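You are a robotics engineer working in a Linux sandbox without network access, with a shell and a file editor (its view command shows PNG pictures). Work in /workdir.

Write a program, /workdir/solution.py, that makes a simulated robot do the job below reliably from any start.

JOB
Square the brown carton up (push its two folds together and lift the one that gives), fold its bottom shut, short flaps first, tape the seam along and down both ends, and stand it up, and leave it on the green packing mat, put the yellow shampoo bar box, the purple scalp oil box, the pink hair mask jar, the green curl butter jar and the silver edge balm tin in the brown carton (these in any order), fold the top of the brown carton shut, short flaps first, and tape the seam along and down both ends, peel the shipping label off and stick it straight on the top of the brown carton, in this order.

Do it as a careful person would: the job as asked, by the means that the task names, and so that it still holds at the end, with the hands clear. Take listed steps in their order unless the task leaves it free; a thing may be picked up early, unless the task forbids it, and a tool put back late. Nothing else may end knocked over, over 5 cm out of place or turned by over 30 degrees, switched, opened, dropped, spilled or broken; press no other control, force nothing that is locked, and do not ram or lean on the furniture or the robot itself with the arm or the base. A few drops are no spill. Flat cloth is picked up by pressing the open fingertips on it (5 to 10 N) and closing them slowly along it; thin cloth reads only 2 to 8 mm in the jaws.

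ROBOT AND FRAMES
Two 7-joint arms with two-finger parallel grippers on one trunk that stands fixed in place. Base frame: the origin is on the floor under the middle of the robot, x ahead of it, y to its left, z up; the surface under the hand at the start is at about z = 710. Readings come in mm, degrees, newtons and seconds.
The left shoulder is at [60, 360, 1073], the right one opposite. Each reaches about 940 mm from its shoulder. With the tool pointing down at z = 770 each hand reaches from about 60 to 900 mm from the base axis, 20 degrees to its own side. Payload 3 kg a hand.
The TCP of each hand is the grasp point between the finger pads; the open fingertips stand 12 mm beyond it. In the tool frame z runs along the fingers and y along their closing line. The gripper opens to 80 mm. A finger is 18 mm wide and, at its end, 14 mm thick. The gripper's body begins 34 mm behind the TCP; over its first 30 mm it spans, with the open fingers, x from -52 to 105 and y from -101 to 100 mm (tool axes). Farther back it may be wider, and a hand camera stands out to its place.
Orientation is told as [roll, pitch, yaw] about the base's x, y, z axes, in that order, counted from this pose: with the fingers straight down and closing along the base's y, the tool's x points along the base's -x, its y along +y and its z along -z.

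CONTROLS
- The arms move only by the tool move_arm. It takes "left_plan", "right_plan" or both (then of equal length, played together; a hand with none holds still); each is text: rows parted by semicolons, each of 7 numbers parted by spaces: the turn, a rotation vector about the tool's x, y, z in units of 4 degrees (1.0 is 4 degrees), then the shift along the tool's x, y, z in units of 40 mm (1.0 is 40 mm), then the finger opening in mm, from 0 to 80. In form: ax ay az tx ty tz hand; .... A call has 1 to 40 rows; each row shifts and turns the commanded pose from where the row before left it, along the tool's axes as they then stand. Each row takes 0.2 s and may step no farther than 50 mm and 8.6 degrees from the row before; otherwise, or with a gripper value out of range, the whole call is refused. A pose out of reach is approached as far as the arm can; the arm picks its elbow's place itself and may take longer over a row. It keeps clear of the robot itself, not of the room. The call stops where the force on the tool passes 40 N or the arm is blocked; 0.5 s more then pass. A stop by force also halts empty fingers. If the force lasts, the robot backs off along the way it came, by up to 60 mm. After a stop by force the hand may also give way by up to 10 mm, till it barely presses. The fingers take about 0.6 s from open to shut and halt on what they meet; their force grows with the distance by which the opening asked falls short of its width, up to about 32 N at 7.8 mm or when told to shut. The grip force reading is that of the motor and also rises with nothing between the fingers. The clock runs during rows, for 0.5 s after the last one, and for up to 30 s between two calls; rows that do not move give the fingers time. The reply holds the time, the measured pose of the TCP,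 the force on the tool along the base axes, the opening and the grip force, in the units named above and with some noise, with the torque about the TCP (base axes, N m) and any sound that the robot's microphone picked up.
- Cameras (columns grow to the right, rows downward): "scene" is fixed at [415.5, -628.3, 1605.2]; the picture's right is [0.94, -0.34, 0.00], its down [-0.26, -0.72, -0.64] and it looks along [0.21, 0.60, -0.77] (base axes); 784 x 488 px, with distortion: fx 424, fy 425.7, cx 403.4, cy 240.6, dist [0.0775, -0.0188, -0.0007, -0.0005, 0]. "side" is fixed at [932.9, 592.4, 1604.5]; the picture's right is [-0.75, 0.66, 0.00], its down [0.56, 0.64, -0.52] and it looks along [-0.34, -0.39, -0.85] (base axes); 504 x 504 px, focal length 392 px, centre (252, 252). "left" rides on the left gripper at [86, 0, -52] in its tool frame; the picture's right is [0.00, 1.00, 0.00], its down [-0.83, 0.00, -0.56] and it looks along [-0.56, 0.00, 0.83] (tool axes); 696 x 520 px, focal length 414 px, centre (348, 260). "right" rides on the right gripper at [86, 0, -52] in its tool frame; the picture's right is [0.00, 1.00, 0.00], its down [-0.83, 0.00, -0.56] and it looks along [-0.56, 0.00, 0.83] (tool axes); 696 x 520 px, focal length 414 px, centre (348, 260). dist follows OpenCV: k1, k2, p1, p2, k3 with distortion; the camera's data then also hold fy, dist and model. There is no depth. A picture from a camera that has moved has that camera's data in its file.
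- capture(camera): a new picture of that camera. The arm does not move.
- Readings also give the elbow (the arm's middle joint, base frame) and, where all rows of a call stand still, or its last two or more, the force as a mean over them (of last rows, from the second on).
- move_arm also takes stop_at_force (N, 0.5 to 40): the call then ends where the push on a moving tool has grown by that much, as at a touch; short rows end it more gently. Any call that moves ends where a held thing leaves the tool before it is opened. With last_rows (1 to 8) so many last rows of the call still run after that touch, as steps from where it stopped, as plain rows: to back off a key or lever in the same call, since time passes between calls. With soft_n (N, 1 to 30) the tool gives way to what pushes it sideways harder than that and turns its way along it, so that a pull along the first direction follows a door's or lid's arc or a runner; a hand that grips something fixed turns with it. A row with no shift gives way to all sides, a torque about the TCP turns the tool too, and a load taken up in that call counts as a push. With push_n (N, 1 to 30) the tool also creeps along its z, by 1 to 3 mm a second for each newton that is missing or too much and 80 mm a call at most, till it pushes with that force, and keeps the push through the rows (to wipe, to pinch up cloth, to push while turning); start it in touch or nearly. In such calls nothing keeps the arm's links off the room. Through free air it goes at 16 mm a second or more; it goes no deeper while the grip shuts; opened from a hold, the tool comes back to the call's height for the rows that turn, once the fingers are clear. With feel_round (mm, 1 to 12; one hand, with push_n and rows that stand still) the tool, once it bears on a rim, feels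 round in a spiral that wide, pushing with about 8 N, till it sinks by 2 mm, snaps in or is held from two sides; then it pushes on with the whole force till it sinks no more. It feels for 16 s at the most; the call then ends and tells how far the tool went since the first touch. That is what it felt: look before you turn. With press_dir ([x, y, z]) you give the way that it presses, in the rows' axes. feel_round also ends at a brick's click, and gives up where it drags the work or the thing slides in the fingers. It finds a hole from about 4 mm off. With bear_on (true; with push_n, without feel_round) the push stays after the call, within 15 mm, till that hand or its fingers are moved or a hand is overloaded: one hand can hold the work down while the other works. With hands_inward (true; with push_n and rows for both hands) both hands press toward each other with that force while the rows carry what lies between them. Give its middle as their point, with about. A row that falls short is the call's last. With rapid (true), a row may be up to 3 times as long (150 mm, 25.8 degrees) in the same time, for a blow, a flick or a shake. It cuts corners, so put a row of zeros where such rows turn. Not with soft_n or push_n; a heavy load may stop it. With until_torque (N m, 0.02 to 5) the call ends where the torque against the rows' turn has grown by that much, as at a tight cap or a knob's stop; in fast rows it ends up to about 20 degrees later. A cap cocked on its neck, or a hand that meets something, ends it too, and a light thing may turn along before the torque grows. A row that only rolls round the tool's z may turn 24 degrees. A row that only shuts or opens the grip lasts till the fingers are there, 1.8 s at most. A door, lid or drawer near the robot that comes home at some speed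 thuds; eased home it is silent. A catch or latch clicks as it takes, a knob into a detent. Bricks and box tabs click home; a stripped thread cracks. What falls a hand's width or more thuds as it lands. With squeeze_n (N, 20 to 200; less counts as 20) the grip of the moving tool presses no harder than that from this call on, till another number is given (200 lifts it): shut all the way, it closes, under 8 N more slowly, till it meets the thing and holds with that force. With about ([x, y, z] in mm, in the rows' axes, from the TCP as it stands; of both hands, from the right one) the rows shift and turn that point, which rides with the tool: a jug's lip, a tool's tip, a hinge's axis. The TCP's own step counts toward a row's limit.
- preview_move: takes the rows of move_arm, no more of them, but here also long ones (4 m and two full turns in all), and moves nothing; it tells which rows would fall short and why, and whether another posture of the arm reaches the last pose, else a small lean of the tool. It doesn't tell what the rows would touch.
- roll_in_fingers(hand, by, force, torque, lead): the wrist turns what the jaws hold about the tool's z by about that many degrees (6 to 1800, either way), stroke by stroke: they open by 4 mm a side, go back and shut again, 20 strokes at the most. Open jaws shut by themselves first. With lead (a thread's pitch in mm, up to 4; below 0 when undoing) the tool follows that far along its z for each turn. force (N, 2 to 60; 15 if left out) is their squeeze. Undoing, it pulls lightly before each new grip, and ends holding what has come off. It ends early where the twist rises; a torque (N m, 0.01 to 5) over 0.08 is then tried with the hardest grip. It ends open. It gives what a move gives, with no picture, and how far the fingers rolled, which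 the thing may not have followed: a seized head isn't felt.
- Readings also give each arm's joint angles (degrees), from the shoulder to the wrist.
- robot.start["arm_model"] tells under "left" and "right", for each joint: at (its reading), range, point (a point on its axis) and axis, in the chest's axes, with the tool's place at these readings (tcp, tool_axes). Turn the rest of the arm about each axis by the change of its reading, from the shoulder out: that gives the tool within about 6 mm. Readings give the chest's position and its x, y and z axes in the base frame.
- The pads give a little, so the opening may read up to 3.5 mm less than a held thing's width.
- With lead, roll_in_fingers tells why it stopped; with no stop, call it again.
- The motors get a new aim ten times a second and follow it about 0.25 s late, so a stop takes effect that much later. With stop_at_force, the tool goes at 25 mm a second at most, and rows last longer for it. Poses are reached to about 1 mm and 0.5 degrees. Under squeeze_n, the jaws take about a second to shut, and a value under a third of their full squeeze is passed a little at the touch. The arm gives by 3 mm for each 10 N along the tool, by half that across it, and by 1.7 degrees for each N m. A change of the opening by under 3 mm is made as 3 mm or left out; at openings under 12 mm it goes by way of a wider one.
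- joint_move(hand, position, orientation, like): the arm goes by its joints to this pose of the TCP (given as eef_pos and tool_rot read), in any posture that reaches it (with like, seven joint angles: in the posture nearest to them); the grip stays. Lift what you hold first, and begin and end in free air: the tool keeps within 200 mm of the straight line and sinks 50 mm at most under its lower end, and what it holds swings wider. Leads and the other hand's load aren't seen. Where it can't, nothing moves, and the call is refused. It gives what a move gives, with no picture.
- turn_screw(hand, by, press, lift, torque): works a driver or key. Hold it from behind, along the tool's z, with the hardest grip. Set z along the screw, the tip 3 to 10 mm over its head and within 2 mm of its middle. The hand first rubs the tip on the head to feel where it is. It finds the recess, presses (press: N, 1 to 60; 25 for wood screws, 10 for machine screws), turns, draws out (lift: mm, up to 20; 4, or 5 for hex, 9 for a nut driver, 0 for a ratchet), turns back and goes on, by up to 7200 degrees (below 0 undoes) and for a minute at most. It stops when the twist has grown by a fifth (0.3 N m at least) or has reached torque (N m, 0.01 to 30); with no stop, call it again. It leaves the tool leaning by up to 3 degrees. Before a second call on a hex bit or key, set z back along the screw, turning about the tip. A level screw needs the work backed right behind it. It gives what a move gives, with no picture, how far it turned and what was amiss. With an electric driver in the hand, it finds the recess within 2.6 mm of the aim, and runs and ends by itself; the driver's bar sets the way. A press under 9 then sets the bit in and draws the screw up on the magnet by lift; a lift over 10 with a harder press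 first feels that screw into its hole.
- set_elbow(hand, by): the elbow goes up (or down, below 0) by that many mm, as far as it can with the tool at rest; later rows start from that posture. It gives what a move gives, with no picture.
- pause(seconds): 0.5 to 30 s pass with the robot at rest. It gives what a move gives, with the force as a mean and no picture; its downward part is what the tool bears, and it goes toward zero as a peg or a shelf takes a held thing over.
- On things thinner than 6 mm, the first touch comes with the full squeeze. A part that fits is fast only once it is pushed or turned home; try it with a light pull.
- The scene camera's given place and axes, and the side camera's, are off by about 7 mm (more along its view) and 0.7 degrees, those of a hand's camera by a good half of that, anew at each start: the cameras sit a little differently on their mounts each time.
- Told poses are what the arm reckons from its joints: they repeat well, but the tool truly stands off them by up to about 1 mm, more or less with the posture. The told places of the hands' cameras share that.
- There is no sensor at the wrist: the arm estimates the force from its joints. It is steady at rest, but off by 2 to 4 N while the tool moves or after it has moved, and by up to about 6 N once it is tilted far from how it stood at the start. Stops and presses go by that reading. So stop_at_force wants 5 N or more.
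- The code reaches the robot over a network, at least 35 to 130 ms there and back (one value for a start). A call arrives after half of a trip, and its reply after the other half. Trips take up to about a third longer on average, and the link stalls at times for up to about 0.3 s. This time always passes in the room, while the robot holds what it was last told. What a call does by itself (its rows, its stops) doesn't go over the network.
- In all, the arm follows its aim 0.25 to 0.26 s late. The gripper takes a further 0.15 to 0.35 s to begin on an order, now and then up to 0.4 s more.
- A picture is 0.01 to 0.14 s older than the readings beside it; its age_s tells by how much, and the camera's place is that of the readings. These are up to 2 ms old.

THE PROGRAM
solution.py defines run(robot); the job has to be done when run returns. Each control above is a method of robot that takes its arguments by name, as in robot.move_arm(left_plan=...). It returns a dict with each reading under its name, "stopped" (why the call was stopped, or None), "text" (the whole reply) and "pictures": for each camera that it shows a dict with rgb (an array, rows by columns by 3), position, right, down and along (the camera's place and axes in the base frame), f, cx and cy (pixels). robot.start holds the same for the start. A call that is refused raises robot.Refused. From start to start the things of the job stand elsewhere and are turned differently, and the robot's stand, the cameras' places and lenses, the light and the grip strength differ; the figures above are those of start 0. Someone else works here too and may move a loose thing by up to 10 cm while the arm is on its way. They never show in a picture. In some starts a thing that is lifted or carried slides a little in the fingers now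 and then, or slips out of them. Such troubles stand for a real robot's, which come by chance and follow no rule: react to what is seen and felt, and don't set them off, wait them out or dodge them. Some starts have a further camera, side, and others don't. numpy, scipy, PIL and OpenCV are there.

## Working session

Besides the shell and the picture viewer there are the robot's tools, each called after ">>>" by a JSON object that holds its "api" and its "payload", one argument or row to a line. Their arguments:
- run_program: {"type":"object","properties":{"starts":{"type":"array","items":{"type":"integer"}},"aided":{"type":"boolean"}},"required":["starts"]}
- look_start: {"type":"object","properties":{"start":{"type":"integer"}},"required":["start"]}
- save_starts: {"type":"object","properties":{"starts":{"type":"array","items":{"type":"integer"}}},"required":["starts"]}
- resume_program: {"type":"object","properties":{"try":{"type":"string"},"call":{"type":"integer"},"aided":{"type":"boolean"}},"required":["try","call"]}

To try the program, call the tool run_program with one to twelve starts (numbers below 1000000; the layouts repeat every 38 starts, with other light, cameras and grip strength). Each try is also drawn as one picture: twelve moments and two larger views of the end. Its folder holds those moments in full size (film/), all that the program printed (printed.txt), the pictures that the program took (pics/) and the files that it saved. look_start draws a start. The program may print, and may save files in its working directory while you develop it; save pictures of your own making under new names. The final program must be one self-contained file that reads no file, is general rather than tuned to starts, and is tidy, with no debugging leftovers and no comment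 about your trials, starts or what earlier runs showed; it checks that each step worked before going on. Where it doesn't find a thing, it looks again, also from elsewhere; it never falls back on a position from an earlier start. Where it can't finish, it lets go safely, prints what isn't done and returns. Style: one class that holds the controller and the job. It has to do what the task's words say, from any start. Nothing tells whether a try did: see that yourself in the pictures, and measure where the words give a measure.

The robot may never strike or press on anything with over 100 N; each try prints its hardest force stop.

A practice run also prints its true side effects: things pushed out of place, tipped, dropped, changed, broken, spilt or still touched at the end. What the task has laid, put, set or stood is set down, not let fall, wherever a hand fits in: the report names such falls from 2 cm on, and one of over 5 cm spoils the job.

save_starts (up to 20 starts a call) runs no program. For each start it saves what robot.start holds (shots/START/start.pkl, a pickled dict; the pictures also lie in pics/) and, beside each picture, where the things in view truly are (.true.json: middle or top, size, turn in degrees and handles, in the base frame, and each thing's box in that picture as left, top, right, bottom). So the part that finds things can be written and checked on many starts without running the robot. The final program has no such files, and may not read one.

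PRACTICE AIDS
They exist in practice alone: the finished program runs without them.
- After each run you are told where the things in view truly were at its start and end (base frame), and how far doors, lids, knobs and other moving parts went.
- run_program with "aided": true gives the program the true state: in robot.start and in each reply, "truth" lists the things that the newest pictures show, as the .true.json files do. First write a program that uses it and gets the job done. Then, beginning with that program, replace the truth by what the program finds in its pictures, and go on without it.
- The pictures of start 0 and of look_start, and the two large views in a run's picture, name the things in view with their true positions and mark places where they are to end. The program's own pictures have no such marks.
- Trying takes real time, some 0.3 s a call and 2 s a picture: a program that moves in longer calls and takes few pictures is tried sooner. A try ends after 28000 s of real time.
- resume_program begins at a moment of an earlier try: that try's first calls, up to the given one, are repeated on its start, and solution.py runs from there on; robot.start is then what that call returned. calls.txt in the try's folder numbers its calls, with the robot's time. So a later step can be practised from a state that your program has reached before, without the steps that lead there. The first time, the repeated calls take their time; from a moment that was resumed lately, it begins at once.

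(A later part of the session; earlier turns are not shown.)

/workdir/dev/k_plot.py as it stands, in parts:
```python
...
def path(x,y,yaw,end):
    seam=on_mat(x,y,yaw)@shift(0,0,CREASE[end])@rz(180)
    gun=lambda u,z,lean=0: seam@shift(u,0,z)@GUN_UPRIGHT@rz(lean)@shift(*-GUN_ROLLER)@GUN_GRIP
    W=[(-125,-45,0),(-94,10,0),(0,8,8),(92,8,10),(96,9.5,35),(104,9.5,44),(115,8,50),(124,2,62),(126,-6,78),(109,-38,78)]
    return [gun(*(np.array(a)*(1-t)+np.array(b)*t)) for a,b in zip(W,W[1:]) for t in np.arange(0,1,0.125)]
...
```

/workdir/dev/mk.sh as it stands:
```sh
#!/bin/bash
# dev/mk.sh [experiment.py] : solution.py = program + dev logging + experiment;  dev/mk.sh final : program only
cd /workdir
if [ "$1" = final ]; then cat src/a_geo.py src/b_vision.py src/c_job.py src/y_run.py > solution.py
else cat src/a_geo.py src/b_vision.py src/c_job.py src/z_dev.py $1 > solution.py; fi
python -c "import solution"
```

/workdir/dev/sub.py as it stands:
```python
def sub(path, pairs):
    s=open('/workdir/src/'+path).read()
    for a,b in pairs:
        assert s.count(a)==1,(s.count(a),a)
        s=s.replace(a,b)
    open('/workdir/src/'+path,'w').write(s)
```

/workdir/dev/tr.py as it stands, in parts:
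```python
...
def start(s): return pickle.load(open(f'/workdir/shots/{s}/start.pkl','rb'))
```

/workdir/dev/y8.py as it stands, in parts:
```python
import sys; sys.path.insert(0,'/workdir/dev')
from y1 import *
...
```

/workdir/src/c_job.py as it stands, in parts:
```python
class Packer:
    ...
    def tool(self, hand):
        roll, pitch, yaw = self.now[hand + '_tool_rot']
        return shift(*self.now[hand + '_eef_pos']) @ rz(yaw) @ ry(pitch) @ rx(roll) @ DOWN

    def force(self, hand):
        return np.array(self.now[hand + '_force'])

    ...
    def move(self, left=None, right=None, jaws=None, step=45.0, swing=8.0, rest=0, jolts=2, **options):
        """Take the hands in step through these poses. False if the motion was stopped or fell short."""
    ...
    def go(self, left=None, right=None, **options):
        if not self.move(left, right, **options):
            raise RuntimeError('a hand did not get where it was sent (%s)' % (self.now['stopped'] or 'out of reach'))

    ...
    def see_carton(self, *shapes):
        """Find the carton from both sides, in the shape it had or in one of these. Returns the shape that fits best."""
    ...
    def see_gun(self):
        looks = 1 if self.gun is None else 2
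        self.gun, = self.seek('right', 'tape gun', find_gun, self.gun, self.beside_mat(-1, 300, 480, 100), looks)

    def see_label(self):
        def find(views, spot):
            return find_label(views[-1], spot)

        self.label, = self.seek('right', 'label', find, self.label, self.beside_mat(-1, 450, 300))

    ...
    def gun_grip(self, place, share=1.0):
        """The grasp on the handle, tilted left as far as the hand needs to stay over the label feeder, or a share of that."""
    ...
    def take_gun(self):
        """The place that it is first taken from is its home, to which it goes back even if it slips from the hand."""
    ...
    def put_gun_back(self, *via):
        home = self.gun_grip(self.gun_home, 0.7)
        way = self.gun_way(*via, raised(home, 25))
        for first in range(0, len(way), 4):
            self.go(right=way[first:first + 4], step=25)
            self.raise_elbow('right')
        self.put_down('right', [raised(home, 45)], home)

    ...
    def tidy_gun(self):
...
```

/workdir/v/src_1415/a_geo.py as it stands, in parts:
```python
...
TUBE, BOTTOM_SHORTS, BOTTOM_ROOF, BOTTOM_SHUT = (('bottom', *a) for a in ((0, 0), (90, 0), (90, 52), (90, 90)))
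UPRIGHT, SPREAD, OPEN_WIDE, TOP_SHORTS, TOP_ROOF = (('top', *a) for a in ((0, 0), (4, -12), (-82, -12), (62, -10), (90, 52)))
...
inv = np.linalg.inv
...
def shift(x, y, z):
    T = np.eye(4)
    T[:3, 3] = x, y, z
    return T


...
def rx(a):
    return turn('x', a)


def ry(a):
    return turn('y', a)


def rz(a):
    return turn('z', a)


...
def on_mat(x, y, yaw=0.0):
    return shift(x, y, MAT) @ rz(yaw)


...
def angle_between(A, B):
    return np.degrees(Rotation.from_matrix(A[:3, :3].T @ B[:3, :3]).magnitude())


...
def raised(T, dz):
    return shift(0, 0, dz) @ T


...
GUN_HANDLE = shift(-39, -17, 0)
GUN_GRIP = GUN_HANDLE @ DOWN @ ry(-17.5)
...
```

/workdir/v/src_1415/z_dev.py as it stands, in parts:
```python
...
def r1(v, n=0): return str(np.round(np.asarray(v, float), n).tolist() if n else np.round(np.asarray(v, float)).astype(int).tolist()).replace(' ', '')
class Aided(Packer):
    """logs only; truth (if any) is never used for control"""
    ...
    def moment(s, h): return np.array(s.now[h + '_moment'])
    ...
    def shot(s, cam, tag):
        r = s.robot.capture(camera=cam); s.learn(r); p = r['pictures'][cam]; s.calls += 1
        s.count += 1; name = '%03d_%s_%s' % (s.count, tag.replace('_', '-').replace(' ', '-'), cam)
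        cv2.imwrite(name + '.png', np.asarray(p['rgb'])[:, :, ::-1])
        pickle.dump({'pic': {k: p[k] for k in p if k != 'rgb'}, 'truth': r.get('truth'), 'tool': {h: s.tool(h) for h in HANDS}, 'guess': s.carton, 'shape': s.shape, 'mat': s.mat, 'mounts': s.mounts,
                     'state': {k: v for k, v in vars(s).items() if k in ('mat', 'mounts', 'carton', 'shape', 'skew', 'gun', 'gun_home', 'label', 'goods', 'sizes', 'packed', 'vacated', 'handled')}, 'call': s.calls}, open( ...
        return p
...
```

```bash
cd /workdir; cat > dev/x12.py <<'E'
def run(robot):
    b = Aided(robot); t = robot.start['time_s']
    if t > 500:
        b.mat = np.array([612., 4.]); b.carton = on_mat(613, -60, 180); b.shape = TOP_ROOF; b.label = shift(609, -445, 785) @ rz(-5); b.gun = shift(591, -286, 739)
        b.see_carton(); b.see_carton(); b.see_label(); b.see_gun()
        for tilt in (0, 4, 8):
            grip = b.gun @ GUN_HANDLE @ rx(-tilt) @ inv(GUN_HANDLE) @ GUN_GRIP @ ry(1)
            b.go(right=[grip @ shift(0, 0, -70), grip @ shift(0, 0, -40)], jaws={'right': 50})
            b.move(right=grip, step=10, stop_at_force=14)
            print(tilt, r1((inv(grip) @ b.tool('right'))[:3, 3], 1), r1(b.force('right')), r1(b.moment('right'), 2), b.now['stopped'])
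            if tilt == 0: b.shot('scene', 'x'); b.shot('right', 'x')
            b.move(right=grip @ shift(0, 0, -70))
        print(angle_between(b.gun_grip(b.gun), b.gun @ GUN_GRIP @ ry(1)))
        b.take_gun(); b.put_gun_back(); b.tidy_gun()
    else:
        b.mat = np.array([656., 56.]); b.carton = on_mat(640, -25, 0); b.shape = BOTTOM_SHUT; b.gun_home = shift(667.7, -240, 739.2); b.gun = shift(414, 84, 739) @ rz(-128)
        b.see_carton(); b.see_carton(); b.see_label()
        b.tidy_gun(); b.see_carton()
    b.shot('scene', 'end')
E
dev/mk.sh dev/x12.py
```

```text
(no output)
```

>>> {"api": "resume_program", "payload": {
  "try": "095_start218",
  "call": 139,
  "aided": true
}}

```text
start 218: the program crashed; ended at 309 s after 26 calls; force stops 0; side effects: none; picture: runs/096_start218/film.png
truly, at the start (base frame, mm): brown carton middle [624.0, 121.0, 714.0], turned -99.0 degrees; green packing mat top [660.0, 55.0, 712.0], turned -90.0 degrees; yellow shampoo bar box middle [743.0, 443.0, 725.0], turned -3.0 degrees; brown carton inside top [580.0, 128.0, 790.0], turned -99.0 degrees; purple scalp oil box middle [681.0, 324.0, 727.0], turned 159.0 degrees; pink hair mask jar middle [469.0, 297.0, 731.0], turned 44.0 degrees; green curl butter jar middle [538.0, 427.0, 731.0], turned 76.0 degrees; silver edge balm tin middle [459.0, 169.0, 724.0], turned -141.0 degrees; shipping label middle [479.0, -404.0, 785.0], turned -94.0 degrees; brown carton back bottom flap middle [512.0, -12.0, 723.0], turned to 0.0 degrees (shut 90.0, open 0.0); brown carton right bottom flap middle [511.0, -43.0, 716.0], turned to -0.0 degrees (shut 90.0, open 0.0); brown carton back wall middle [600.0, -27.0, 723.0], turned to 178.0 degrees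 (shut 90.0, open 0.0); brown carton right wall middle [595.0, -57.0, 716.0], turned to 2.0 degrees (shut 90.0, open 0.0); brown carton back top flap middle [688.0, -41.0, 723.0], turned to 0.0 degrees (shut 90.0, open 0.0); red tape gun middle [669.0, -239.0, 739.0], turned 0.0 degrees; brown carton left bottom flap middle [546.0, 165.0, 720.0], turned to 0.0 degrees (shut 90.0, open 0.0)
truly, at the end (base frame, mm): brown carton middle [639.0, -98.0, 838.0], turned -1.0 degrees; green packing mat top [660.0, 55.0, 712.0], turned -90.0 degrees; yellow shampoo bar box middle [743.0, 443.0, 725.0], turned -3.0 degrees; brown carton inside top [640.0, -21.0, 883.0], turned -1.0 degrees; purple scalp oil box middle [681.0, 324.0, 727.0], turned 159.0 degrees; pink hair mask jar middle [469.0, 297.0, 731.0], turned 44.0 degrees; green curl butter jar middle [538.0, 427.0, 731.0], turned 76.0 degrees; silver edge balm tin middle [431.0, 197.0, 724.0], turned -135.0 degrees; shipping label middle [479.0, -404.0, 785.0], turned -94.0 degrees; brown carton left bottom flap middle [574.0, -21.0, 885.0], turned to 90.9 degrees (shut 90.0, open 0.0); brown carton left wall middle [536.0, -19.0, 838.0], turned to 88.1 degrees (shut 90.0, open 0.0); brown carton back bottom flap middle [646.0, 17.0, 889.0], turned to 90.3 degrees (shut 90.0, open 0.0); red tape gun middle [414.0, 84.0, 739.0], turned -128.0 degrees; brown carton back wall middle [646.0, 56.0, 838.0], turned to 91.9 degrees (shut 90.0, open 0.0); brown carton front bottom flap middle [639.0, -60.0, 889.0], turned to 90.3 degrees (shut 90.0, open 0.0); brown carton left top flap middle [536.0, -19.0, 754.0], turned to 0.0 degrees (shut 90.0, open 0.0)
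truly, parts that move: brown carton back bottom flap turns from 90 (shut) to 0 (open) degrees: 0 at the start, -0.5 to 90.4 on the way, 90.3 at the end; brown carton right bottom flap turns from 90 (shut) to 0 (open) degrees: -0 at the start, -0 to 148.3 on the way, 90.3 at the end; brown carton back wall turns from 90 (shut) to 0 (open) degrees: 178 at the start, 45 to 178 on the way, 91.9 at the end; brown carton right wall turns from 90 (shut) to 0 (open) degrees: 2 at the start, 2 to 135 on the way, 88.1 at the end; brown carton back top flap turns from 90 (shut) to 0 (open) degrees: 0 at the start, 0 to 1.2 on the way, 1.2 at the end; brown carton left bottom flap turns from 90 (shut) to 0 (open) degrees: 0 at the start, 0 to 155.1 on the way, 90.9 at the end; brown carton front bottom flap turns from 90 (shut) to 0 (open) degrees: 0 at the start, -1.2 to 90.4 on the way, 90.3 at the end; brown carton left wall turns from 90 (shut) to 0 (open) degrees: 2 at the start, 2 to 135 on the way, 88.1 at the end
Traceback (most recent call last):
  File "solution.py", line 1932, in run
    b.tidy_gun(); b.see_carton()
    ~~~~~~~~~~^^
  File "solution.py", line 1376, in tidy_gun
    self.until(self.gun_is_home, move_it)
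    ~~~~~~~~~~^^^^^^^^^^^^^^^^^^^^^^^^^^^
  File "solution.py", line 1907, in until
    super().until(check, act, tries)
    ~~~~~~~~~~~~~^^^^^^^^^^^^^^^^^^^
  File "solution.py", line 904, in until
    action()
    ~~~~~~^^
  File "solution.py", line 1899, in act
    try: action()
         ~~~~~~^^
  File "solution.py", line 1372, in move_it
    self.take_gun()
    ~~~~~~~~~~~~~^^
  File "solution.py", line 1346, in take_gun
    self.until(lambda: self.holds('right'), grab)
    ~~~~~~~~~~^^^^^^^^^^^^^^^^^^^^^^^^^^^^^^^^^^^
  File "solution.py", line 1907, in until
    super().until(check, act, tries)
    ~~~~~~~~~~~~~^^^^^^^^^^^^^^^^^^^
  File "solution.py", line 904, in until
    action()
    ~~~~~~^^
  File "solution.py", line 1899, in act
    try: action()
         ~~~~~~^^
  File "solution.py", line 1331, in grab
    self.go(right=[raised(grip, 150)] * astray + [grip @ shift(0, 0, -70), grip @ shift(0, 0, -40)], jaws={'right': 50})
                  ~~~~~~~~~~~~~~~~~~~~^~~~~~~~
TypeError: can't multiply sequence by non-int of type 'numpy.bool'
```

```bash
cd /workdir; cat > /tmp/e.py <<'E'
import sys; sys.path.insert(0,'/workdir/dev')
from sub import sub
sub('c_job.py',[
("""            self.go(right=[raised(grip, 150)] * astray + [grip @ shift(0, 0, -70), grip @ shift(0, 0, -40)], jaws={'right': 50})
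""","""                self.go(right=raised(grip, 150))
            self.go(right=[grip @ shift(0, 0, -70), grip @ shift(0, 0, -40)], jaws={'right': 50})
""")])
E
python /tmp/e.py; dev/mk.sh dev/x12.py; cut -c1-200 runs/096_start218/log.txt | tail -12
```

```text
 284 #16 seek:1041          [612,216,1030] F[-1,0,-2] M-0.27 o79.7 | [320,32,984] F[0,1,-1] M-0.09 o80.0 C[639,-98,838] y-1 t90 bbf=90 fbf=90 lbf=91 lw=88 rbf=90 
SEEK 9 tape gun 3 [410,81,740] -128 tilt 3 () err [-3.9,-3.2]
 287 #18 seek:1031          [612,216,1030] F[-1,0,-1] M-0.24 o79.7 | [380,80,984] F[1,0,0] M0.02 o80.0 C[639,-98,838] y-1 t90 bbf=90 lbf=91 lw=88 rbf=90 
 289 #20 seek:1041          [612,217,1030] F[-1,1,-2] M-0.27 o79.7 | [361,151,985] F[1,0,0] M0.12 o80.0 C[639,-98,838] y-1 t90 bbf=90 fbf=90 lbf=91 lw=88 rbf=90 
 292 #22 seek:1041          [612,216,1030] F[-1,0,-2] M-0.12 o79.7 | [320,31,984] F[2,1,1] M0.36 o80.0 C[639,-98,838] y-1 t90 bbf=90 fbf=90 lbf=91 lw=88 rbf=90 
SEEK 12 tape gun 3 [410,80,740] -128 tilt 3 () err [-4.5,-3.5]
 299 #24 grab:1330          [496,378,1029] F[-2,1,-1] M-0.41 o79.7 | [407,107,1012] F[0,2,0] M-0.05 o80.0 C[639,-98,838] y-1 t90 bbf=90 fbf=90 lbf=91 lw=88 right hand out of reach, approached as far a
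      q [8,-16,-11,143,-2,53,-91] [105,99,-117,93,86,130,119]
 300 #25 grab:1330          [480,401,1031] F[0,1,-2] M-0.22 o79.7 | [407,107,1012] F[0,2,0] M0.0 o80.0 C[639,-98,838] y-1 t90 bbf=90 fbf=90 lbf=91 lw=88 
      JM [8,-16,-11,143,-2,53,-91][105,99,-117,93,86,130,119] -> [7,-19,-12,145,-5,54,-92] [105,99,-117,93,86,130,119] 0.8
 309 #26 grab:1330          [480,400,1030] F[0,1,-1] M-0.13 o79.7 | [420,122,1018] F[2,-1,0] M0.05 o80.0 C[639,-98,838] y-1 t90 bbf=90 fbf=90 lbf=91 lw=88 
      JM [7,-19,-12,145,-5,54,-92][105,99,-117,93,86,130,119] -> [7,-19,-12,145,-5,54,-92] [38,25,18,91,-6,85,-174] 8.4
```

>>> {"api": "resume_program", "payload": {
  "try": "095_start218",
  "call": 139,
  "aided": true
}}

```text
start 218: the program ran to its end; ended at 355 s after 54 calls; force stops 0; side effects: none; picture: runs/097_start218/film.png
truly, at the start (base frame, mm): brown carton middle [624.0, 121.0, 714.0], turned -99.0 degrees; green packing mat top [660.0, 55.0, 712.0], turned -90.0 degrees; yellow shampoo bar box middle [743.0, 443.0, 725.0], turned -3.0 degrees; brown carton inside top [580.0, 128.0, 790.0], turned -99.0 degrees; purple scalp oil box middle [681.0, 324.0, 727.0], turned 159.0 degrees; pink hair mask jar middle [469.0, 297.0, 731.0], turned 44.0 degrees; green curl butter jar middle [538.0, 427.0, 731.0], turned 76.0 degrees; silver edge balm tin middle [459.0, 169.0, 724.0], turned -141.0 degrees; shipping label middle [479.0, -404.0, 785.0], turned -94.0 degrees; brown carton back bottom flap middle [512.0, -12.0, 723.0], turned to 0.0 degrees (shut 90.0, open 0.0); brown carton right bottom flap middle [511.0, -43.0, 716.0], turned to -0.0 degrees (shut 90.0, open 0.0); brown carton back wall middle [600.0, -27.0, 723.0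], turned to 178.0 degrees (shut 90.0, open 0.0); brown carton right wall middle [595.0, -57.0, 716.0], turned to 2.0 degrees (shut 90.0, open 0.0); brown carton back top flap middle [688.0, -41.0, 723.0], turned to 0.0 degrees (shut 90.0, open 0.0); red tape gun middle [669.0, -239.0, 739.0], turned 0.0 degrees; brown carton left bottom flap middle [546.0, 165.0, 720.0], turned to 0.0 degrees (shut 90.0, open 0.0)
truly, at the end (base frame, mm): brown carton middle [639.0, -98.0, 838.0], turned -1.0 degrees; green packing mat top [660.0, 55.0, 712.0], turned -90.0 degrees; yellow shampoo bar box middle [743.0, 443.0, 725.0], turned -3.0 degrees; brown carton inside top [640.0, -21.0, 883.0], turned -1.0 degrees; purple scalp oil box middle [681.0, 324.0, 727.0], turned 159.0 degrees; pink hair mask jar middle [469.0, 297.0, 731.0], turned 44.0 degrees; green curl butter jar middle [538.0, 427.0, 731.0], turned 76.0 degrees; silver edge balm tin middle [431.0, 197.0, 724.0], turned -135.0 degrees; shipping label middle [479.0, -404.0, 785.0], turned -94.0 degrees; brown carton front bottom flap middle [639.0, -60.0, 889.0], turned to 90.3 degrees (shut 90.0, open 0.0); brown carton back bottom flap middle [646.0, 17.0, 889.0], turned to 90.3 degrees (shut 90.0, open 0.0); brown carton back wall middle [646.0, 56.0, 838.0], turned to 91.9 degrees (shut 90.0, open 0.0); brown carton left bottom flap middle [574.0, -21.0, 885.0], turned to 90.9 degrees (shut 90.0, open 0.0); brown carton right bottom flap middle [711.0, -21.0, 885.0], turned to 90.3 degrees (shut 90.0, open 0.0); red tape gun middle [663.0, -239.0, 739.0], turned -1.0 degrees; brown carton left wall middle [536.0, -19.0, 838.0], turned to 88.1 degrees (shut 90.0, open 0.0)
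truly, parts that move: brown carton back bottom flap turns from 90 (shut) to 0 (open) degrees: 0 at the start, 0 to 90.3 on the way, 90.3 at the end; brown carton right bottom flap turns from 90 (shut) to 0 (open) degrees: -0 at the start, -0 to 90.3 on the way, 90.3 at the end; brown carton back wall turns from 90 (shut) to 0 (open) degrees: 178 at the start, 91.9 to 178 on the way, 91.9 at the end; brown carton right wall turns from 90 (shut) to 0 (open) degrees: 2 at the start, 2 to 88.1 on the way, 88.1 at the end; brown carton back top flap turns from 90 (shut) to 0 (open) degrees: 0 at the start, 0 to 1.2 on the way, 1.2 at the end; brown carton left bottom flap turns from 90 (shut) to 0 (open) degrees: 0 at the start, 0 to 90.9 on the way, 90.9 at the end; brown carton front bottom flap turns from 90 (shut) to 0 (open) degrees: 90.3 at the start, 90.3 to 90.3 on the way, 90.3 at the end; brown carton left wall turns from 90 (shut) to 0 (open) degrees: 88.1 at the start, 88.1 to 88.1 on the way, 88.1 at the end
```

```bash
cd /workdir; cut -c1-210 runs/097_start218/log.txt | sed -n 20,62p | sed 's/bbf=90 //; s/fbf=90 //; s/lbf=91 //; s/lw=88 //; s/rbf=90 //'
```

```text
 301 #25 grab:1330          [480,401,1030] F[0,1,-1] M-0.25 o79.7 | [408,108,1013] F[0,2,1] M-0.02 o80.0 C[639,-98,838] y-1 t90 
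      JM [9,-16,-12,143,-1,54,-92][105,98,-117,93,86,130,119] -> [7,-19,-12,145,-5,54,-92] [105,99,-117,93,86,130,119] 0.9
 309 #26 grab:1330          [480,400,1030] F[0,-1,-2] M-0.1 o79.7 | [421,123,1018] F[1,0,0] M0.04 o80.0 C[639,-98,838] y-1 t90 
      JM [7,-19,-12,145,-5,54,-92][105,99,-117,93,86,130,119] -> [7,-19,-12,145,-5,54,-92] [39,25,17,90,-6,85,-174] 8.4
 310 #27 grab:1331          [480,400,1030] F[-1,0,-2] M-0.22 o79.7 | [420,123,888] F[0,1,0] M-0.08 o80.0 C[639,-98,838] y-1 t90 
 312 #28 grab:1332          [480,400,1030] F[-1,0,0] M-0.32 o79.7 | [428,133,776] F[0,0,0] M0.05 o50.1 C[639,-98,838] y-1 t90 
 314 #29 grab:1333          [480,400,1030] F[-1,0,0] M-0.34 o79.7 | [420,124,739] F[0,2,6] M-0.28 o50.1 C[639,-98,838] y-1 t90 
 316 #30 grab:1335          [480,400,1030] F[-1,0,-1] M-0.28 o79.7 | [419,123,739] F[1,2,3] M-0.22 o22.0 C[639,-98,838] y-1 t90 
 317 #31 grab:1341          [480,400,1030] F[-1,0,-1] M-0.25 o79.7 | [419,122,778] F[1,1,-4] M0.16 o22.0 C[639,-98,838] y-1 t90 G[412,84,778] t1 
 325 #32 fetch_gun:1355     [480,400,1030] F[0,0,-1] M-0.21 o79.7 | [592,-190,988] F[-2,2,-6] M-0.03 o22.0 C[639,-98,838] y-1 t90 G[607,-154,987] t2 
 328 #33 fetch_gun:1355     [480,400,1030] F[0,0,-1] M-0.22 o79.7 | [629,-257,988] F[0,1,-7] M0.14 o22.0 C[639,-98,838] y-1 t90 G[663,-240,987] t2 
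 330 #34 fetch_gun:1357     [480,400,1030] F[0,1,-1] M-0.11 o79.7 | [628,-256,784] F[-1,0,-4] M0.25 o22.0 C[639,-98,838] y-1 t90 G[663,-239,782] t2 
 331 #35 put_gun_back:1363  [480,400,1030] F[0,0,-1] M-0.1 o79.7 | [628,-257,778] F[-1,0,-4] M0.2 o22.0 C[639,-98,838] y-1 t90 G[663,-239,776] t2 
      elbow [293,-296,1293] [17,33,-6,130,1,2,12]
 332 #36 raise_elbow:868    [480,400,1030] F[0,1,-1] M-0.09 o79.7 | [628,-257,778] F[-1,0,-4] M0.2 o22.0 C[639,-98,838] y-1 t90 G[663,-239,776] t2 right hand out of reach, approached as far 
      elbow [293,-296,1293] [17,33,-6,130,1,2,12]
 334 #37 put_gun_back:1363  [480,400,1030] F[0,0,-1] M-0.1 o79.7 | [628,-257,775] F[0,0,-3] M0.26 o22.0 C[639,-98,838] y-1 t90 G[663,-240,774] t2 
      elbow [294,-296,1291] [17,34,-6,129,1,1,12]
 334 #38 raise_elbow:868    [480,400,1030] F[0,0,-1] M-0.1 o79.7 | [628,-257,776] F[0,0,-3] M0.27 o22.0 C[639,-98,838] y-1 t90 G[663,-240,774] t2 right hand out of reach, approached as far as the a
      elbow [294,-296,1291] [17,34,-6,129,1,1,12]
 336 #39 put_down:880       [480,400,1030] F[0,1,-1] M-0.07 o79.7 | [628,-256,762] F[0,1,-4] M0.32 o22.0 C[639,-98,838] y-1 t90 G[663,-239,760] t2 
 337 #40 put_down:881       [480,400,1030] F[-1,1,-1] M-0.16 o79.7 | [627,-257,744] F[-2,1,-6] M0.26 o22.0 C[639,-98,838] y-1 t90 G[662,-239,743] t1 stopped in row 6 (right hand): the force on the 
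 339 #41 put_down:882       [480,400,1030] F[0,0,-2] M-0.11 o79.7 | [628,-256,744] F[-1,0,-1] M0.04 o52.0 C[639,-98,838] y-1 t90 
 340 #42 put_down:883       [480,400,1030] F[1,1,-2] M-0.18 o79.7 | [630,-257,784] F[1,0,0] M0.22 o52.0 C[639,-98,838] y-1 t90 
 341 #43 seek:1031          [480,400,1030] F[2,1,-1] M-0.08 o79.7 | [631,-257,925] F[-1,1,-2] M-0.13 o52.0 C[639,-98,838] y-1 t90 
 344 #44 seek:1031          [480,400,1030] F[0,2,-1] M-0.2 o79.7 | [384,84,988] F[3,0,0] M0.19 o80.0 C[639,-98,838] y-1 t90 
 347 #46 seek:1031          [480,400,1030] F[0,0,-3] M-0.24 o79.7 | [623,-244,985] F[1,1,0] M0.09 o80.0 C[639,-98,838] y-1 t90 
 349 #48 seek:1041          [480,401,1030] F[0,0,0] M-0.28 o79.7 | [615,-168,985] F[1,0,0] M0.12 o80.0 C[639,-98,838] y-1 t90 rw=88 
SEEK 15 tape gun 3 [662,-240,739] 0 tilt 0 () err [-1.0,-0.8]
 351 #50 step_back:923      [480,400,1030] F[0,0,0] M-0.24 o79.7 | [615,-169,990] F[2,0,-1] M0.18 o80.0 C[639,-98,838] y-1 t90 rw=88 
 354 #51 step_back:924      [613,216,1030] F[-2,0,-2] M-0.28 o79.7 | [616,-252,1030] F[-1,2,-2] M0.04 o80.0 C[639,-98,838] y-1 t90 
LOOK 17 ('bottom', 90, 90) [642,-18] -1.0 skew 2 off [0,0] 0 C[639,-98,838] y-1 t90 rbf=90
```

>>> {"api": "resume_program", "payload": {
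  "try": "095_start215",
  "call": 331,
  "aided": true
}}

```text
start 215: the program ran to its end; ended at 699 s after 48 calls; force stops 0; side effects: none; picture: runs/098_start215/film.png
truly, at the start (base frame, mm): brown carton middle [577.0, 69.0, 714.0], turned -94.0 degrees; green packing mat top [610.0, 5.0, 712.0], turned -90.0 degrees; yellow shampoo bar box middle [605.0, 290.0, 725.0], turned -4.0 degrees; brown carton inside top [532.0, 72.0, 790.0], turned -94.0 degrees; purple scalp oil box middle [840.0, 322.0, 727.0], turned -83.0 degrees; pink hair mask jar middle [380.0, 71.0, 731.0], turned 166.0 degrees; green curl butter jar middle [371.0, 299.0, 731.0], turned 134.0 degrees; silver edge balm tin middle [652.0, 413.0, 724.0], turned 139.0 degrees; shipping label middle [607.0, -440.0, 785.0], turned -94.0 degrees; brown carton back bottom flap middle [477.0, -74.0, 723.0], turned to 0.0 degrees (shut 90.0, open 0.0); brown carton right bottom flap middle [479.0, -105.0, 716.0], turned to -0.0 degrees (shut 90.0, open 0.0); brown carton back wall middle [566.0, -81.0, 723.0], turned to 178.0 degrees (shut 90.0, open 0.0); brown carton right wall middle [564.0, -111.0, 716.0], turned to 2.0 degrees (shut 90.0, open 0.0); brown carton front bottom flap middle [488.0, 75.0, 714.0], turned to 0.0 degrees (shut 90.0, open 0.0); brown carton left bottom flap middle [494.0, 105.0, 720.0], turned to 0.0 degrees (shut 90.0, open 0.0); brown carton back top flap middle [655.0, -87.0, 723.0], turned to 0.0 degrees (shut 90.0, open 0.0)
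truly, at the end (base frame, mm): brown carton middle [612.0, -137.0, 764.0], turned 179.0 degrees; green packing mat top [610.0, 5.0, 712.0], turned -90.0 degrees; yellow shampoo bar box middle [542.0, -51.0, 734.0], turned 90.0 degrees; brown carton inside top [613.0, -60.0, 720.0], turned 179.0 degrees; purple scalp oil box middle [614.0, -52.0, 774.0], turned 88.0 degrees; pink hair mask jar middle [613.0, -52.0, 736.0], turned -104.0 degrees; green curl butter jar middle [548.0, -52.0, 770.0], turned -136.0 degrees; silver edge balm tin middle [672.0, -54.0, 733.0], turned -131.0 degrees; shipping label middle [607.0, -440.0, 785.0], turned -94.0 degrees; brown carton front top flap middle [612.0, -106.0, 838.0], turned to 52.8 degrees (shut 90.0, open 0.0); brown carton right top flap middle [541.0, -58.0, 812.0], turned to 88.7 degrees (shut 90.0, open 0.0); brown carton back top flap middle [607.0, -13.0, 839.0], turned to 51.2 degrees (shut 90.0, open 0.0); red tape gun middle [591.0, -290.0, 739.0], turned 1.0 degrees; brown carton left top flap middle [678.0, -62.0, 812.0], turned to 88.8 degrees (shut 90.0, open 0.0); brown carton right wall middle [502.0, -59.0, 764.0], turned to 87.4 degrees (shut 90.0, open 0.0); brown carton back wall middle [607.0, 17.0, 764.0], turned to 92.6 degrees (shut 90.0, open 0.0)
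truly, parts that move: brown carton back bottom flap turns from 90 (shut) to 0 (open) degrees: 0 at the start, -1.7 to 90.3 on the way, 90 at the end; brown carton right bottom flap turns from 90 (shut) to 0 (open) degrees: -0 at the start, -0 to 151 on the way, 89.7 at the end; brown carton back wall turns from 90 (shut) to 0 (open) degrees: 178 at the start, 45 to 178 on the way, 92.6 at the end; brown carton right wall turns from 90 (shut) to 0 (open) degrees: 2 at the start, 2 to 135 on the way, 87.4 at the end; brown carton front bottom flap turns from 90 (shut) to 0 (open) degrees: 0 at the start, -1.2 to 90.3 on the way, 90 at the end; brown carton left bottom flap turns from 90 (shut) to 0 (open) degrees: 0 at the start, 0 to 156 on the way, 89.7 at the end; brown carton back top flap turns from 90 (shut) to 0 (open) degrees: 0 at the start, -34.2 to 90.3 on the way, 51.2 at the end; brown carton left wall turns from 90 (shut) to 0 (open) degrees: 2 at the start, 2 to 135 on the way, 87.4 at the end
0 [0.8,-0.6,-9.7] [0,2,1] [-0.22,0.02,-0.05] stopped in row 4 (right hand): the force on the tool changed by as much as was asked; the commanded pose now lies on the row's line, as far along as the tool got
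4 [0.2,0.8,0.2] [-1,4,2] [-0.27,-0.03,-0.03] None
8 [0.4,-0.5,1.1] [0,3,1] [-0.14,0.1,0.04] None
5.999999999999999
```

```bash
cd /workdir; dev/mk.sh final; grep -n "def gun_grip" -A62 solution.py; awk 'length>130' solution.py | wc -l; M=3 python dev/mock.py 0 3 25 2>&1 | cut -c1-220 | tail -12; mkdir -p v/src_1515; cp src/*.py solution.py v/src_1515/
```

```text
1310:    def gun_grip(self, place, share=1.0):
1311-        """The grasp on the handle, tilted left as far as the hand needs to stay over the label feeder, or a share of that."""
1312-        def tilted(tilt):
1313-            return place @ GUN_HANDLE @ rx(-tilt) @ inv(GUN_HANDLE) @ GUN_GRIP @ ry(1)
1314-
1315-        for tilt in range(0, 21, 2):
1316-            body = apply(inv(self.label) @ tilted(tilt), cuboid(range(-30, 21, 5), range(-101, 0, 5), [-34]))
1317-            failed = any(apart(tilted(tilt), T) < 12 and angle_between(tilted(tilt), T) < 5 for T in self.missed)
1318-            if not failed and not np.any((np.abs(body[:, :2] - FEEDER_MIDDLE) < 68).all(1) & (body[:, 2] < 2)):
1319-                break
1320-        return tilted(tilt * share)
1321-
1322-    def take_gun(self):
1323-        """The place that it is first taken from is its home, to which it goes back even if it slips from the hand."""
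1324-        def grab():
1325-            self.see_gun()
1326-            grip = self.gun_grip(self.gun)
1327-            home = self.gun if self.gun_home is None else self.gun_home
1328-            astray = apart(self.gun, home) > 180 or angle_between(self.gun, home) > 60
1329-            if astray:
1330-                self.travel(self.parking(1), raised(grip, 280))
1331-                self.go(right=raised(grip, 150))
1332-            self.go(right=[grip @ shift(0, 0, -70), grip @ shift(0, 0, -40)], jaws={'right': 50})
1333-            self.move(right=grip, step=10, stop_at_force=14)
1334-            if is_near(self.aim['right'], grip):
1335-                self.go(jaws={'right': 0}, rest=4)
1336-            if not self.holds('right'):
1337-                self.missed.append(grip)
1338-                raise RuntimeError('the hand missed the tape gun')
1339-            self.gun_home = home
1340-            self.way_back['right'] = self.put_gun_back
1341-            self.go(right=raised(grip, 40), step=15)
1342-            if not 19 < self.opening('right') < 25:
1343-                raise RuntimeError('the tape gun lies askew in the hand')
1344-            if astray:
1345-                self.fetch_gun(grip)
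1346-
1347-        self.until(lambda: self.holds('right'), grab)
1348-
1349-    def fetch_gun(self, grip):
1350-        """Carry a gun that has fallen far from its home over there, high up, and turn it the way that the wrist can."""
1351-        home = self.gun_grip(self.gun_home)
1352-        bearing = bearing_of('right', grip)
1353-        turned = wrap(yaw_of(self.gun) - bearing - 45) + 45 + bearing
1354-        halfway = shift(*(grip + home)[:3, 3] / 2) @ rz(turned / 2) @ inv(GUN_HANDLE) @ GUN_GRIP
1355-        self.go(right=[raised(T, 250) for T in (grip, halfway, home)], step=30, swing=6)
1356-        self.raise_elbow('right')
1357-        self.go(right=raised(home, 45), step=25)
1358-
1359-    def put_gun_back(self, *via):
1360-        home = self.gun_grip(self.gun_home, 0.7)
1361-        way = self.gun_way(*via, raised(home, 25))
1362-        for first in range(0, len(way), 4):
1363-            self.go(right=way[first:first + 4], step=25)
1364-            self.raise_elbow('right')
1365-        self.put_down('right', [raised(home, 45)], home)
1366-
1367-    def gun_is_home(self):
1368-        self.see_gun()
1369-        return apart(self.gun, self.gun_home) < 30 and angle_between(self.gun, self.gun_home) < 15
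1370-
1371-    def tidy_gun(self):
1372-        def move_it():
0
t 720.5999999999991
LR fold_longs:520 0(5) 3(5) 25(5)
LR fold_longs:530 0(5) 3(5) 25(5)
LR tape_seam:691 3(8)
```

>>> {"api": "run_program", "payload": {
  "starts": [224,225,226,227,228,229,230,231,232,233,234,235]
}}

```text
start 224: the program ran to its end; ended at 885 s after 447 calls; force stops 0; side effects: none; picture: runs/099_start224/film.png
truly, at the start (base frame, mm): brown carton middle [643.0, 117.0, 714.0], turned -89.0 degrees; green packing mat top [610.0, 55.0, 712.0], turned -90.0 degrees; yellow shampoo bar box middle [551.0, 345.0, 725.0], turned -137.0 degrees; brown carton inside top [599.0, 116.0, 790.0], turned -89.0 degrees; purple scalp oil box middle [834.0, 363.0, 727.0], turned -17.0 degrees; pink hair mask jar middle [523.0, 436.0, 731.0], turned 158.0 degrees; green curl butter jar middle [678.0, 366.0, 731.0], turned 60.0 degrees; silver edge balm tin middle [391.0, 177.0, 724.0], turned -86.0 degrees; shipping label middle [476.0, -404.0, 785.0], turned -78.0 degrees; red tape gun middle [582.0, -247.0, 739.0], turned -1.0 degrees; brown carton right bottom flap middle [561.0, -64.0, 716.0], turned to -0.0 degrees (shut 90.0, open 0.0); brown carton back bottom flap middle [557.0, -34.0, 723.0], turned to 0.0 degrees (shut 90.0, open 0.0); brown carton back wall middle [646.0, -33.0, 723.0], turned to 178.0 degrees (shut 90.0, open 0.0); brown carton back top flap middle [734.0, -32.0, 723.0], turned to 0.0 degrees (shut 90.0, open 0.0); label feeder middle [502.0, -399.0, 747.0], turned -78.0 degrees; brown carton left bottom flap middle [558.0, 146.0, 720.0], turned to 0.0 degrees (shut 90.0, open 0.0)
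truly, at the end (base frame, mm): brown carton middle [619.0, -97.0, 764.0], turned -179.0 degrees; green packing mat top [610.0, 55.0, 712.0], turned -90.0 degrees; yellow shampoo bar box middle [548.0, -11.0, 734.0], turned 91.0 degrees; brown carton inside top [618.0, -20.0, 720.0], turned -179.0 degrees; purple scalp oil box middle [621.0, -21.0, 774.0], turned 87.0 degrees; pink hair mask jar middle [620.0, -13.0, 736.0], turned -111.0 degrees; green curl butter jar middle [554.0, -13.0, 770.0], turned 151.0 degrees; silver edge balm tin middle [677.0, -11.0, 733.0], turned 7.0 degrees; shipping label middle [619.0, -51.0, 817.0], turned -90.0 degrees; brown carton front top flap middle [619.0, -59.0, 815.0], turned to 90.3 degrees (shut 90.0, open 0.0); red tape gun middle [582.0, -265.0, 739.0], turned -2.0 degrees; brown carton back top flap middle [611.0, 18.0, 815.0], turned to 90.1 degrees (shut 90.0, open 0.0); brown carton back wall middle [611.0, 56.0, 764.0], turned to 92.6 degrees (shut 90.0, open 0.0); brown carton right top flap middle [546.0, -19.0, 811.0], turned to 89.9 degrees (shut 90.0, open 0.0); label feeder middle [501.0, -399.0, 747.0], turned -78.0 degrees; brown carton left top flap middle [684.0, -21.0, 811.0], turned to 90.0 degrees (shut 90.0, open 0.0)
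truly, parts that move: brown carton right bottom flap turns from 90 (shut) to 0 (open) degrees: -0 at the start, -0 to 150.6 on the way, 89.7 at the end; brown carton back bottom flap turns from 90 (shut) to 0 (open) degrees: 0 at the start, -2.2 to 90.3 on the way, 90 at the end; brown carton back wall turns from 90 (shut) to 0 (open) degrees: 178 at the start, 45 to 178 on the way, 92.6 at the end; brown carton back top flap turns from 90 (shut) to 0 (open) degrees: 0 at the start, -33.8 to 90.3 on the way, 90.1 at the end; brown carton left bottom flap turns from 90 (shut) to 0 (open) degrees: 0 at the start, 0 to 155.4 on the way, 89.7 at the end; brown carton front bottom flap turns from 90 (shut) to 0 (open) degrees: 0 at the start, -1.3 to 90.3 on the way, 90 at the end; brown carton left wall turns from 90 (shut) to 0 (open) degrees: 2 at the start, 2 to 135 on the way, 87.4 at the end; brown carton right wall turns from 90 (shut) to 0 (open) degrees: 2 at the start, 2 to 135 on the way, 87.4 at the end
Interrupted, as the hand missed the purple box.
The carton is packed, taped and labelled.

start 225: the program ran to its end; ended at 840 s after 437 calls; force stops 0; side effects: none; picture: runs/099_start225/film.png
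truly, at the start (base frame, mm): brown carton middle [482.0, -65.0, 714.0], turned 170.0 degrees; green packing mat top [610.0, 5.0, 712.0], turned -90.0 degrees; yellow shampoo bar box middle [588.0, 468.0, 725.0], turned -162.0 degrees; brown carton inside top [488.0, -21.0, 791.0], turned 170.0 degrees; purple scalp oil box middle [843.0, 378.0, 727.0], turned 89.0 degrees; pink hair mask jar middle [378.0, 192.0, 731.0], turned -67.0 degrees; green curl butter jar middle [457.0, 377.0, 731.0], turned 131.0 degrees; silver edge balm tin middle [576.0, 261.0, 724.0], turned 46.0 degrees; shipping label middle [693.0, -454.0, 785.0], turned -85.0 degrees; red tape gun middle [634.0, -294.0, 739.0], turned 2.0 degrees; brown carton left top flap middle [497.0, -154.0, 721.0], turned to 0.0 degrees (shut 90.0, open 0.0); brown carton left wall middle [511.0, -70.0, 721.0], turned to 2.0 degrees (shut 90.0, open 0.0); brown carton front top flap middle [467.0, -152.0, 714.0], turned to 0.1 degrees (shut 90.0, open 0.0); brown carton front bottom flap middle [497.0, 23.0, 714.0], turned to 0.1 degrees (shut 90.0, open 0.0); brown carton left bottom flap middle [526.0, 14.0, 722.0], turned to 0.0 degrees (shut 90.0, open 0.0); brown carton back bottom flap middle [349.0, 48.0, 720.0], turned to 0.0 degrees (shut 90.0, open 0.0)
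truly, at the end (base frame, mm): brown carton middle [616.0, -132.0, 764.0], turned -178.0 degrees; green packing mat top [610.0, 5.0, 712.0], turned -90.0 degrees; yellow shampoo bar box middle [545.0, -47.0, 734.0], turned -88.0 degrees; brown carton inside top [614.0, -55.0, 720.0], turned -178.0 degrees; purple scalp oil box middle [621.0, -48.0, 774.0], turned 89.0 degrees; pink hair mask jar middle [617.0, -47.0, 736.0], turned 24.0 degrees; shipping label middle [618.0, -84.0, 817.0], turned -88.0 degrees; brown carton front top flap middle [615.0, -94.0, 815.0], turned to 90.2 degrees (shut 90.0, open 0.0); brown carton back top flap middle [613.0, -16.0, 815.0], turned to 90.1 degrees (shut 90.0, open 0.0); red tape gun middle [635.0, -291.0, 739.0], turned 2.0 degrees; brown carton back wall middle [612.0, 22.0, 764.0], turned to 90.4 degrees (shut 90.0, open 0.0); brown carton right top flap middle [545.0, -57.0, 811.0], turned to 89.9 degrees (shut 90.0, open 0.0); brown carton left top flap middle [683.0, -53.0, 811.0], turned to 89.9 degrees (shut 90.0, open 0.0); label feeder middle [719.0, -452.0, 747.0], turned -85.0 degrees; brown carton right wall middle [507.0, -58.0, 764.0], turned to 89.6 degrees (shut 90.0, open 0.0); brown carton front bottom flap middle [615.0, -94.0, 714.0], turned to 90.0 degrees (shut 90.0, open 0.0)
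truly, parts that move: brown carton left top flap turns from 90 (shut) to 0 (open) degrees: 0 at the start, -140.2 to 128 on the way, 89.9 at the end; brown carton left wall turns from 90 (shut) to 0 (open) degrees: 2 at the start, 2 to 135 on the way, 89.6 at the end; brown carton front top flap turns from 90 (shut) to 0 (open) degrees: 0.1 at the start, -34.3 to 90.9 on the way, 90.2 at the end; brown carton front bottom flap turns from 90 (shut) to 0 (open) degrees: 0.1 at the start, -1.1 to 90.5 on the way, 90 at the end; brown carton left bottom flap turns from 90 (shut) to 0 (open) degrees: 0 at the start, 0 to 147.4 on the way, 89.7 at the end; brown carton back bottom flap turns from 90 (shut) to 0 (open) degrees: 0 at the start, -1.8 to 90.6 on the way, 90 at the end; brown carton right bottom flap turns from 90 (shut) to 0 (open) degrees: 0 at the start, 0 to 157.9 on the way, 89.7 at the end; brown carton back wall turns from 90 (shut) to 0 (open) degrees: 178 at the start, 45 to 178 on the way, 90.4 at the end
The carton is packed, taped and labelled.

start 226: the program ran to its end; ended at 149 s after 90 calls; force stops 0; side effects: none; picture: runs/099_start226/film.png
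truly, at the start (base frame, mm): brown carton middle [546.0, 133.0, 714.0], turned -87.0 degrees; green packing mat top [610.0, 105.0, 712.0], turned -90.0 degrees; yellow shampoo bar box middle [673.0, 441.0, 725.0], turned 26.0 degrees; brown carton inside top [502.0, 130.0, 790.0], turned -87.0 degrees; purple scalp oil box middle [564.0, 428.0, 727.0], turned -49.0 degrees; pink hair mask jar middle [446.0, 371.0, 731.0], turned 130.0 degrees; green curl butter jar middle [592.0, 568.0, 731.0], turned -180.0 degrees; silver edge balm tin middle [716.0, 354.0, 724.0], turned -7.0 degrees; shipping label middle [635.0, -351.0, 785.0], turned -81.0 degrees; brown carton back wall middle [554.0, -17.0, 723.0], turned to 178.0 degrees (shut 90.0, open 0.0); brown carton back bottom flap middle [465.0, -22.0, 723.0], turned to 0.0 degrees (shut 90.0, open 0.0); brown carton back top flap middle [643.0, -12.0, 723.0], turned to 0.0 degrees (shut 90.0, open 0.0); brown carton right bottom flap middle [471.0, -52.0, 716.0], turned to -0.0 degrees (shut 90.0, open 0.0); red tape gun middle [535.0, -187.0, 739.0], turned -5.0 degrees; brown carton front bottom flap middle [457.0, 128.0, 714.0], turned to 0.0 degrees (shut 90.0, open 0.0); brown carton left wall middle [544.0, 163.0, 720.0], turned to 2.0 degrees (shut 90.0, open 0.0)
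truly, at the end (base frame, mm): brown carton middle [600.0, 62.0, 714.0], turned -91.0 degrees; green packing mat top [610.0, 105.0, 712.0], turned -90.0 degrees; yellow shampoo bar box middle [673.0, 441.0, 725.0], turned 26.0 degrees; brown carton inside top [556.0, 62.0, 790.0], turned -91.0 degrees; purple scalp oil box middle [564.0, 428.0, 727.0], turned -49.0 degrees; pink hair mask jar middle [446.0, 371.0, 731.0], turned 130.0 degrees; green curl butter jar middle [592.0, 568.0, 731.0], turned -180.0 degrees; silver edge balm tin middle [716.0, 354.0, 724.0], turned -7.0 degrees; shipping label middle [635.0, -351.0, 785.0], turned -81.0 degrees; brown carton right wall middle [598.0, -48.0, 791.0], turned to 87.6 degrees (shut 90.0, open 0.0); brown carton left wall middle [602.0, 165.0, 791.0], turned to 87.6 degrees (shut 90.0, open 0.0); brown carton right bottom flap middle [513.0, -47.0, 790.0], turned to -0.0 degrees (shut 90.0, open 0.0); brown carton back wall middle [600.0, 56.0, 867.0], turned to 92.4 degrees (shut 90.0, open 0.0); brown carton left bottom flap middle [518.0, 167.0, 791.0], turned to 0.0 degrees (shut 90.0, open 0.0); brown carton back bottom flap middle [511.0, 57.0, 867.0], turned to 0.0 degrees (shut 90.0, open 0.0); brown carton right top flap middle [683.0, -50.0, 790.0], turned to -0.0 degrees (shut 90.0, open 0.0)
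truly, parts that move: brown carton back wall turns from 90 (shut) to 0 (open) degrees: 178 at the start, 45 to 178 on the way, 92.4 at the end; brown carton back bottom flap turns from 90 (shut) to 0 (open) degrees: 0 at the start, 0 to 0 on the way, 0 at the end; brown carton back top flap turns from 90 (shut) to 0 (open) degrees: 0 at the start, 0 to 0 on the way, 0 at the end; brown carton right bottom flap turns from 90 (shut) to 0 (open) degrees: -0 at the start, -0 to -0 on the way, -0 at the end; brown carton front bottom flap turns from 90 (shut) to 0 (open) degrees: 0 at the start, 0 to 0.1 on the way, 0.1 at the end; brown carton left wall turns from 90 (shut) to 0 (open) degrees: 2 at the start, 2 to 135 on the way, 87.6 at the end; brown carton left bottom flap turns from 90 (shut) to 0 (open) degrees: 0 at the start, 0 to 0 on the way, 0 at the end; brown carton left top flap turns from 90 (shut) to 0 (open) degrees: 0 at the start, 0 to 0 on the way, 0 at the end
Interrupted, as a hand did not get where it was sent (out of reach).
Interrupted, as a hand did not get where it was sent (out of reach).
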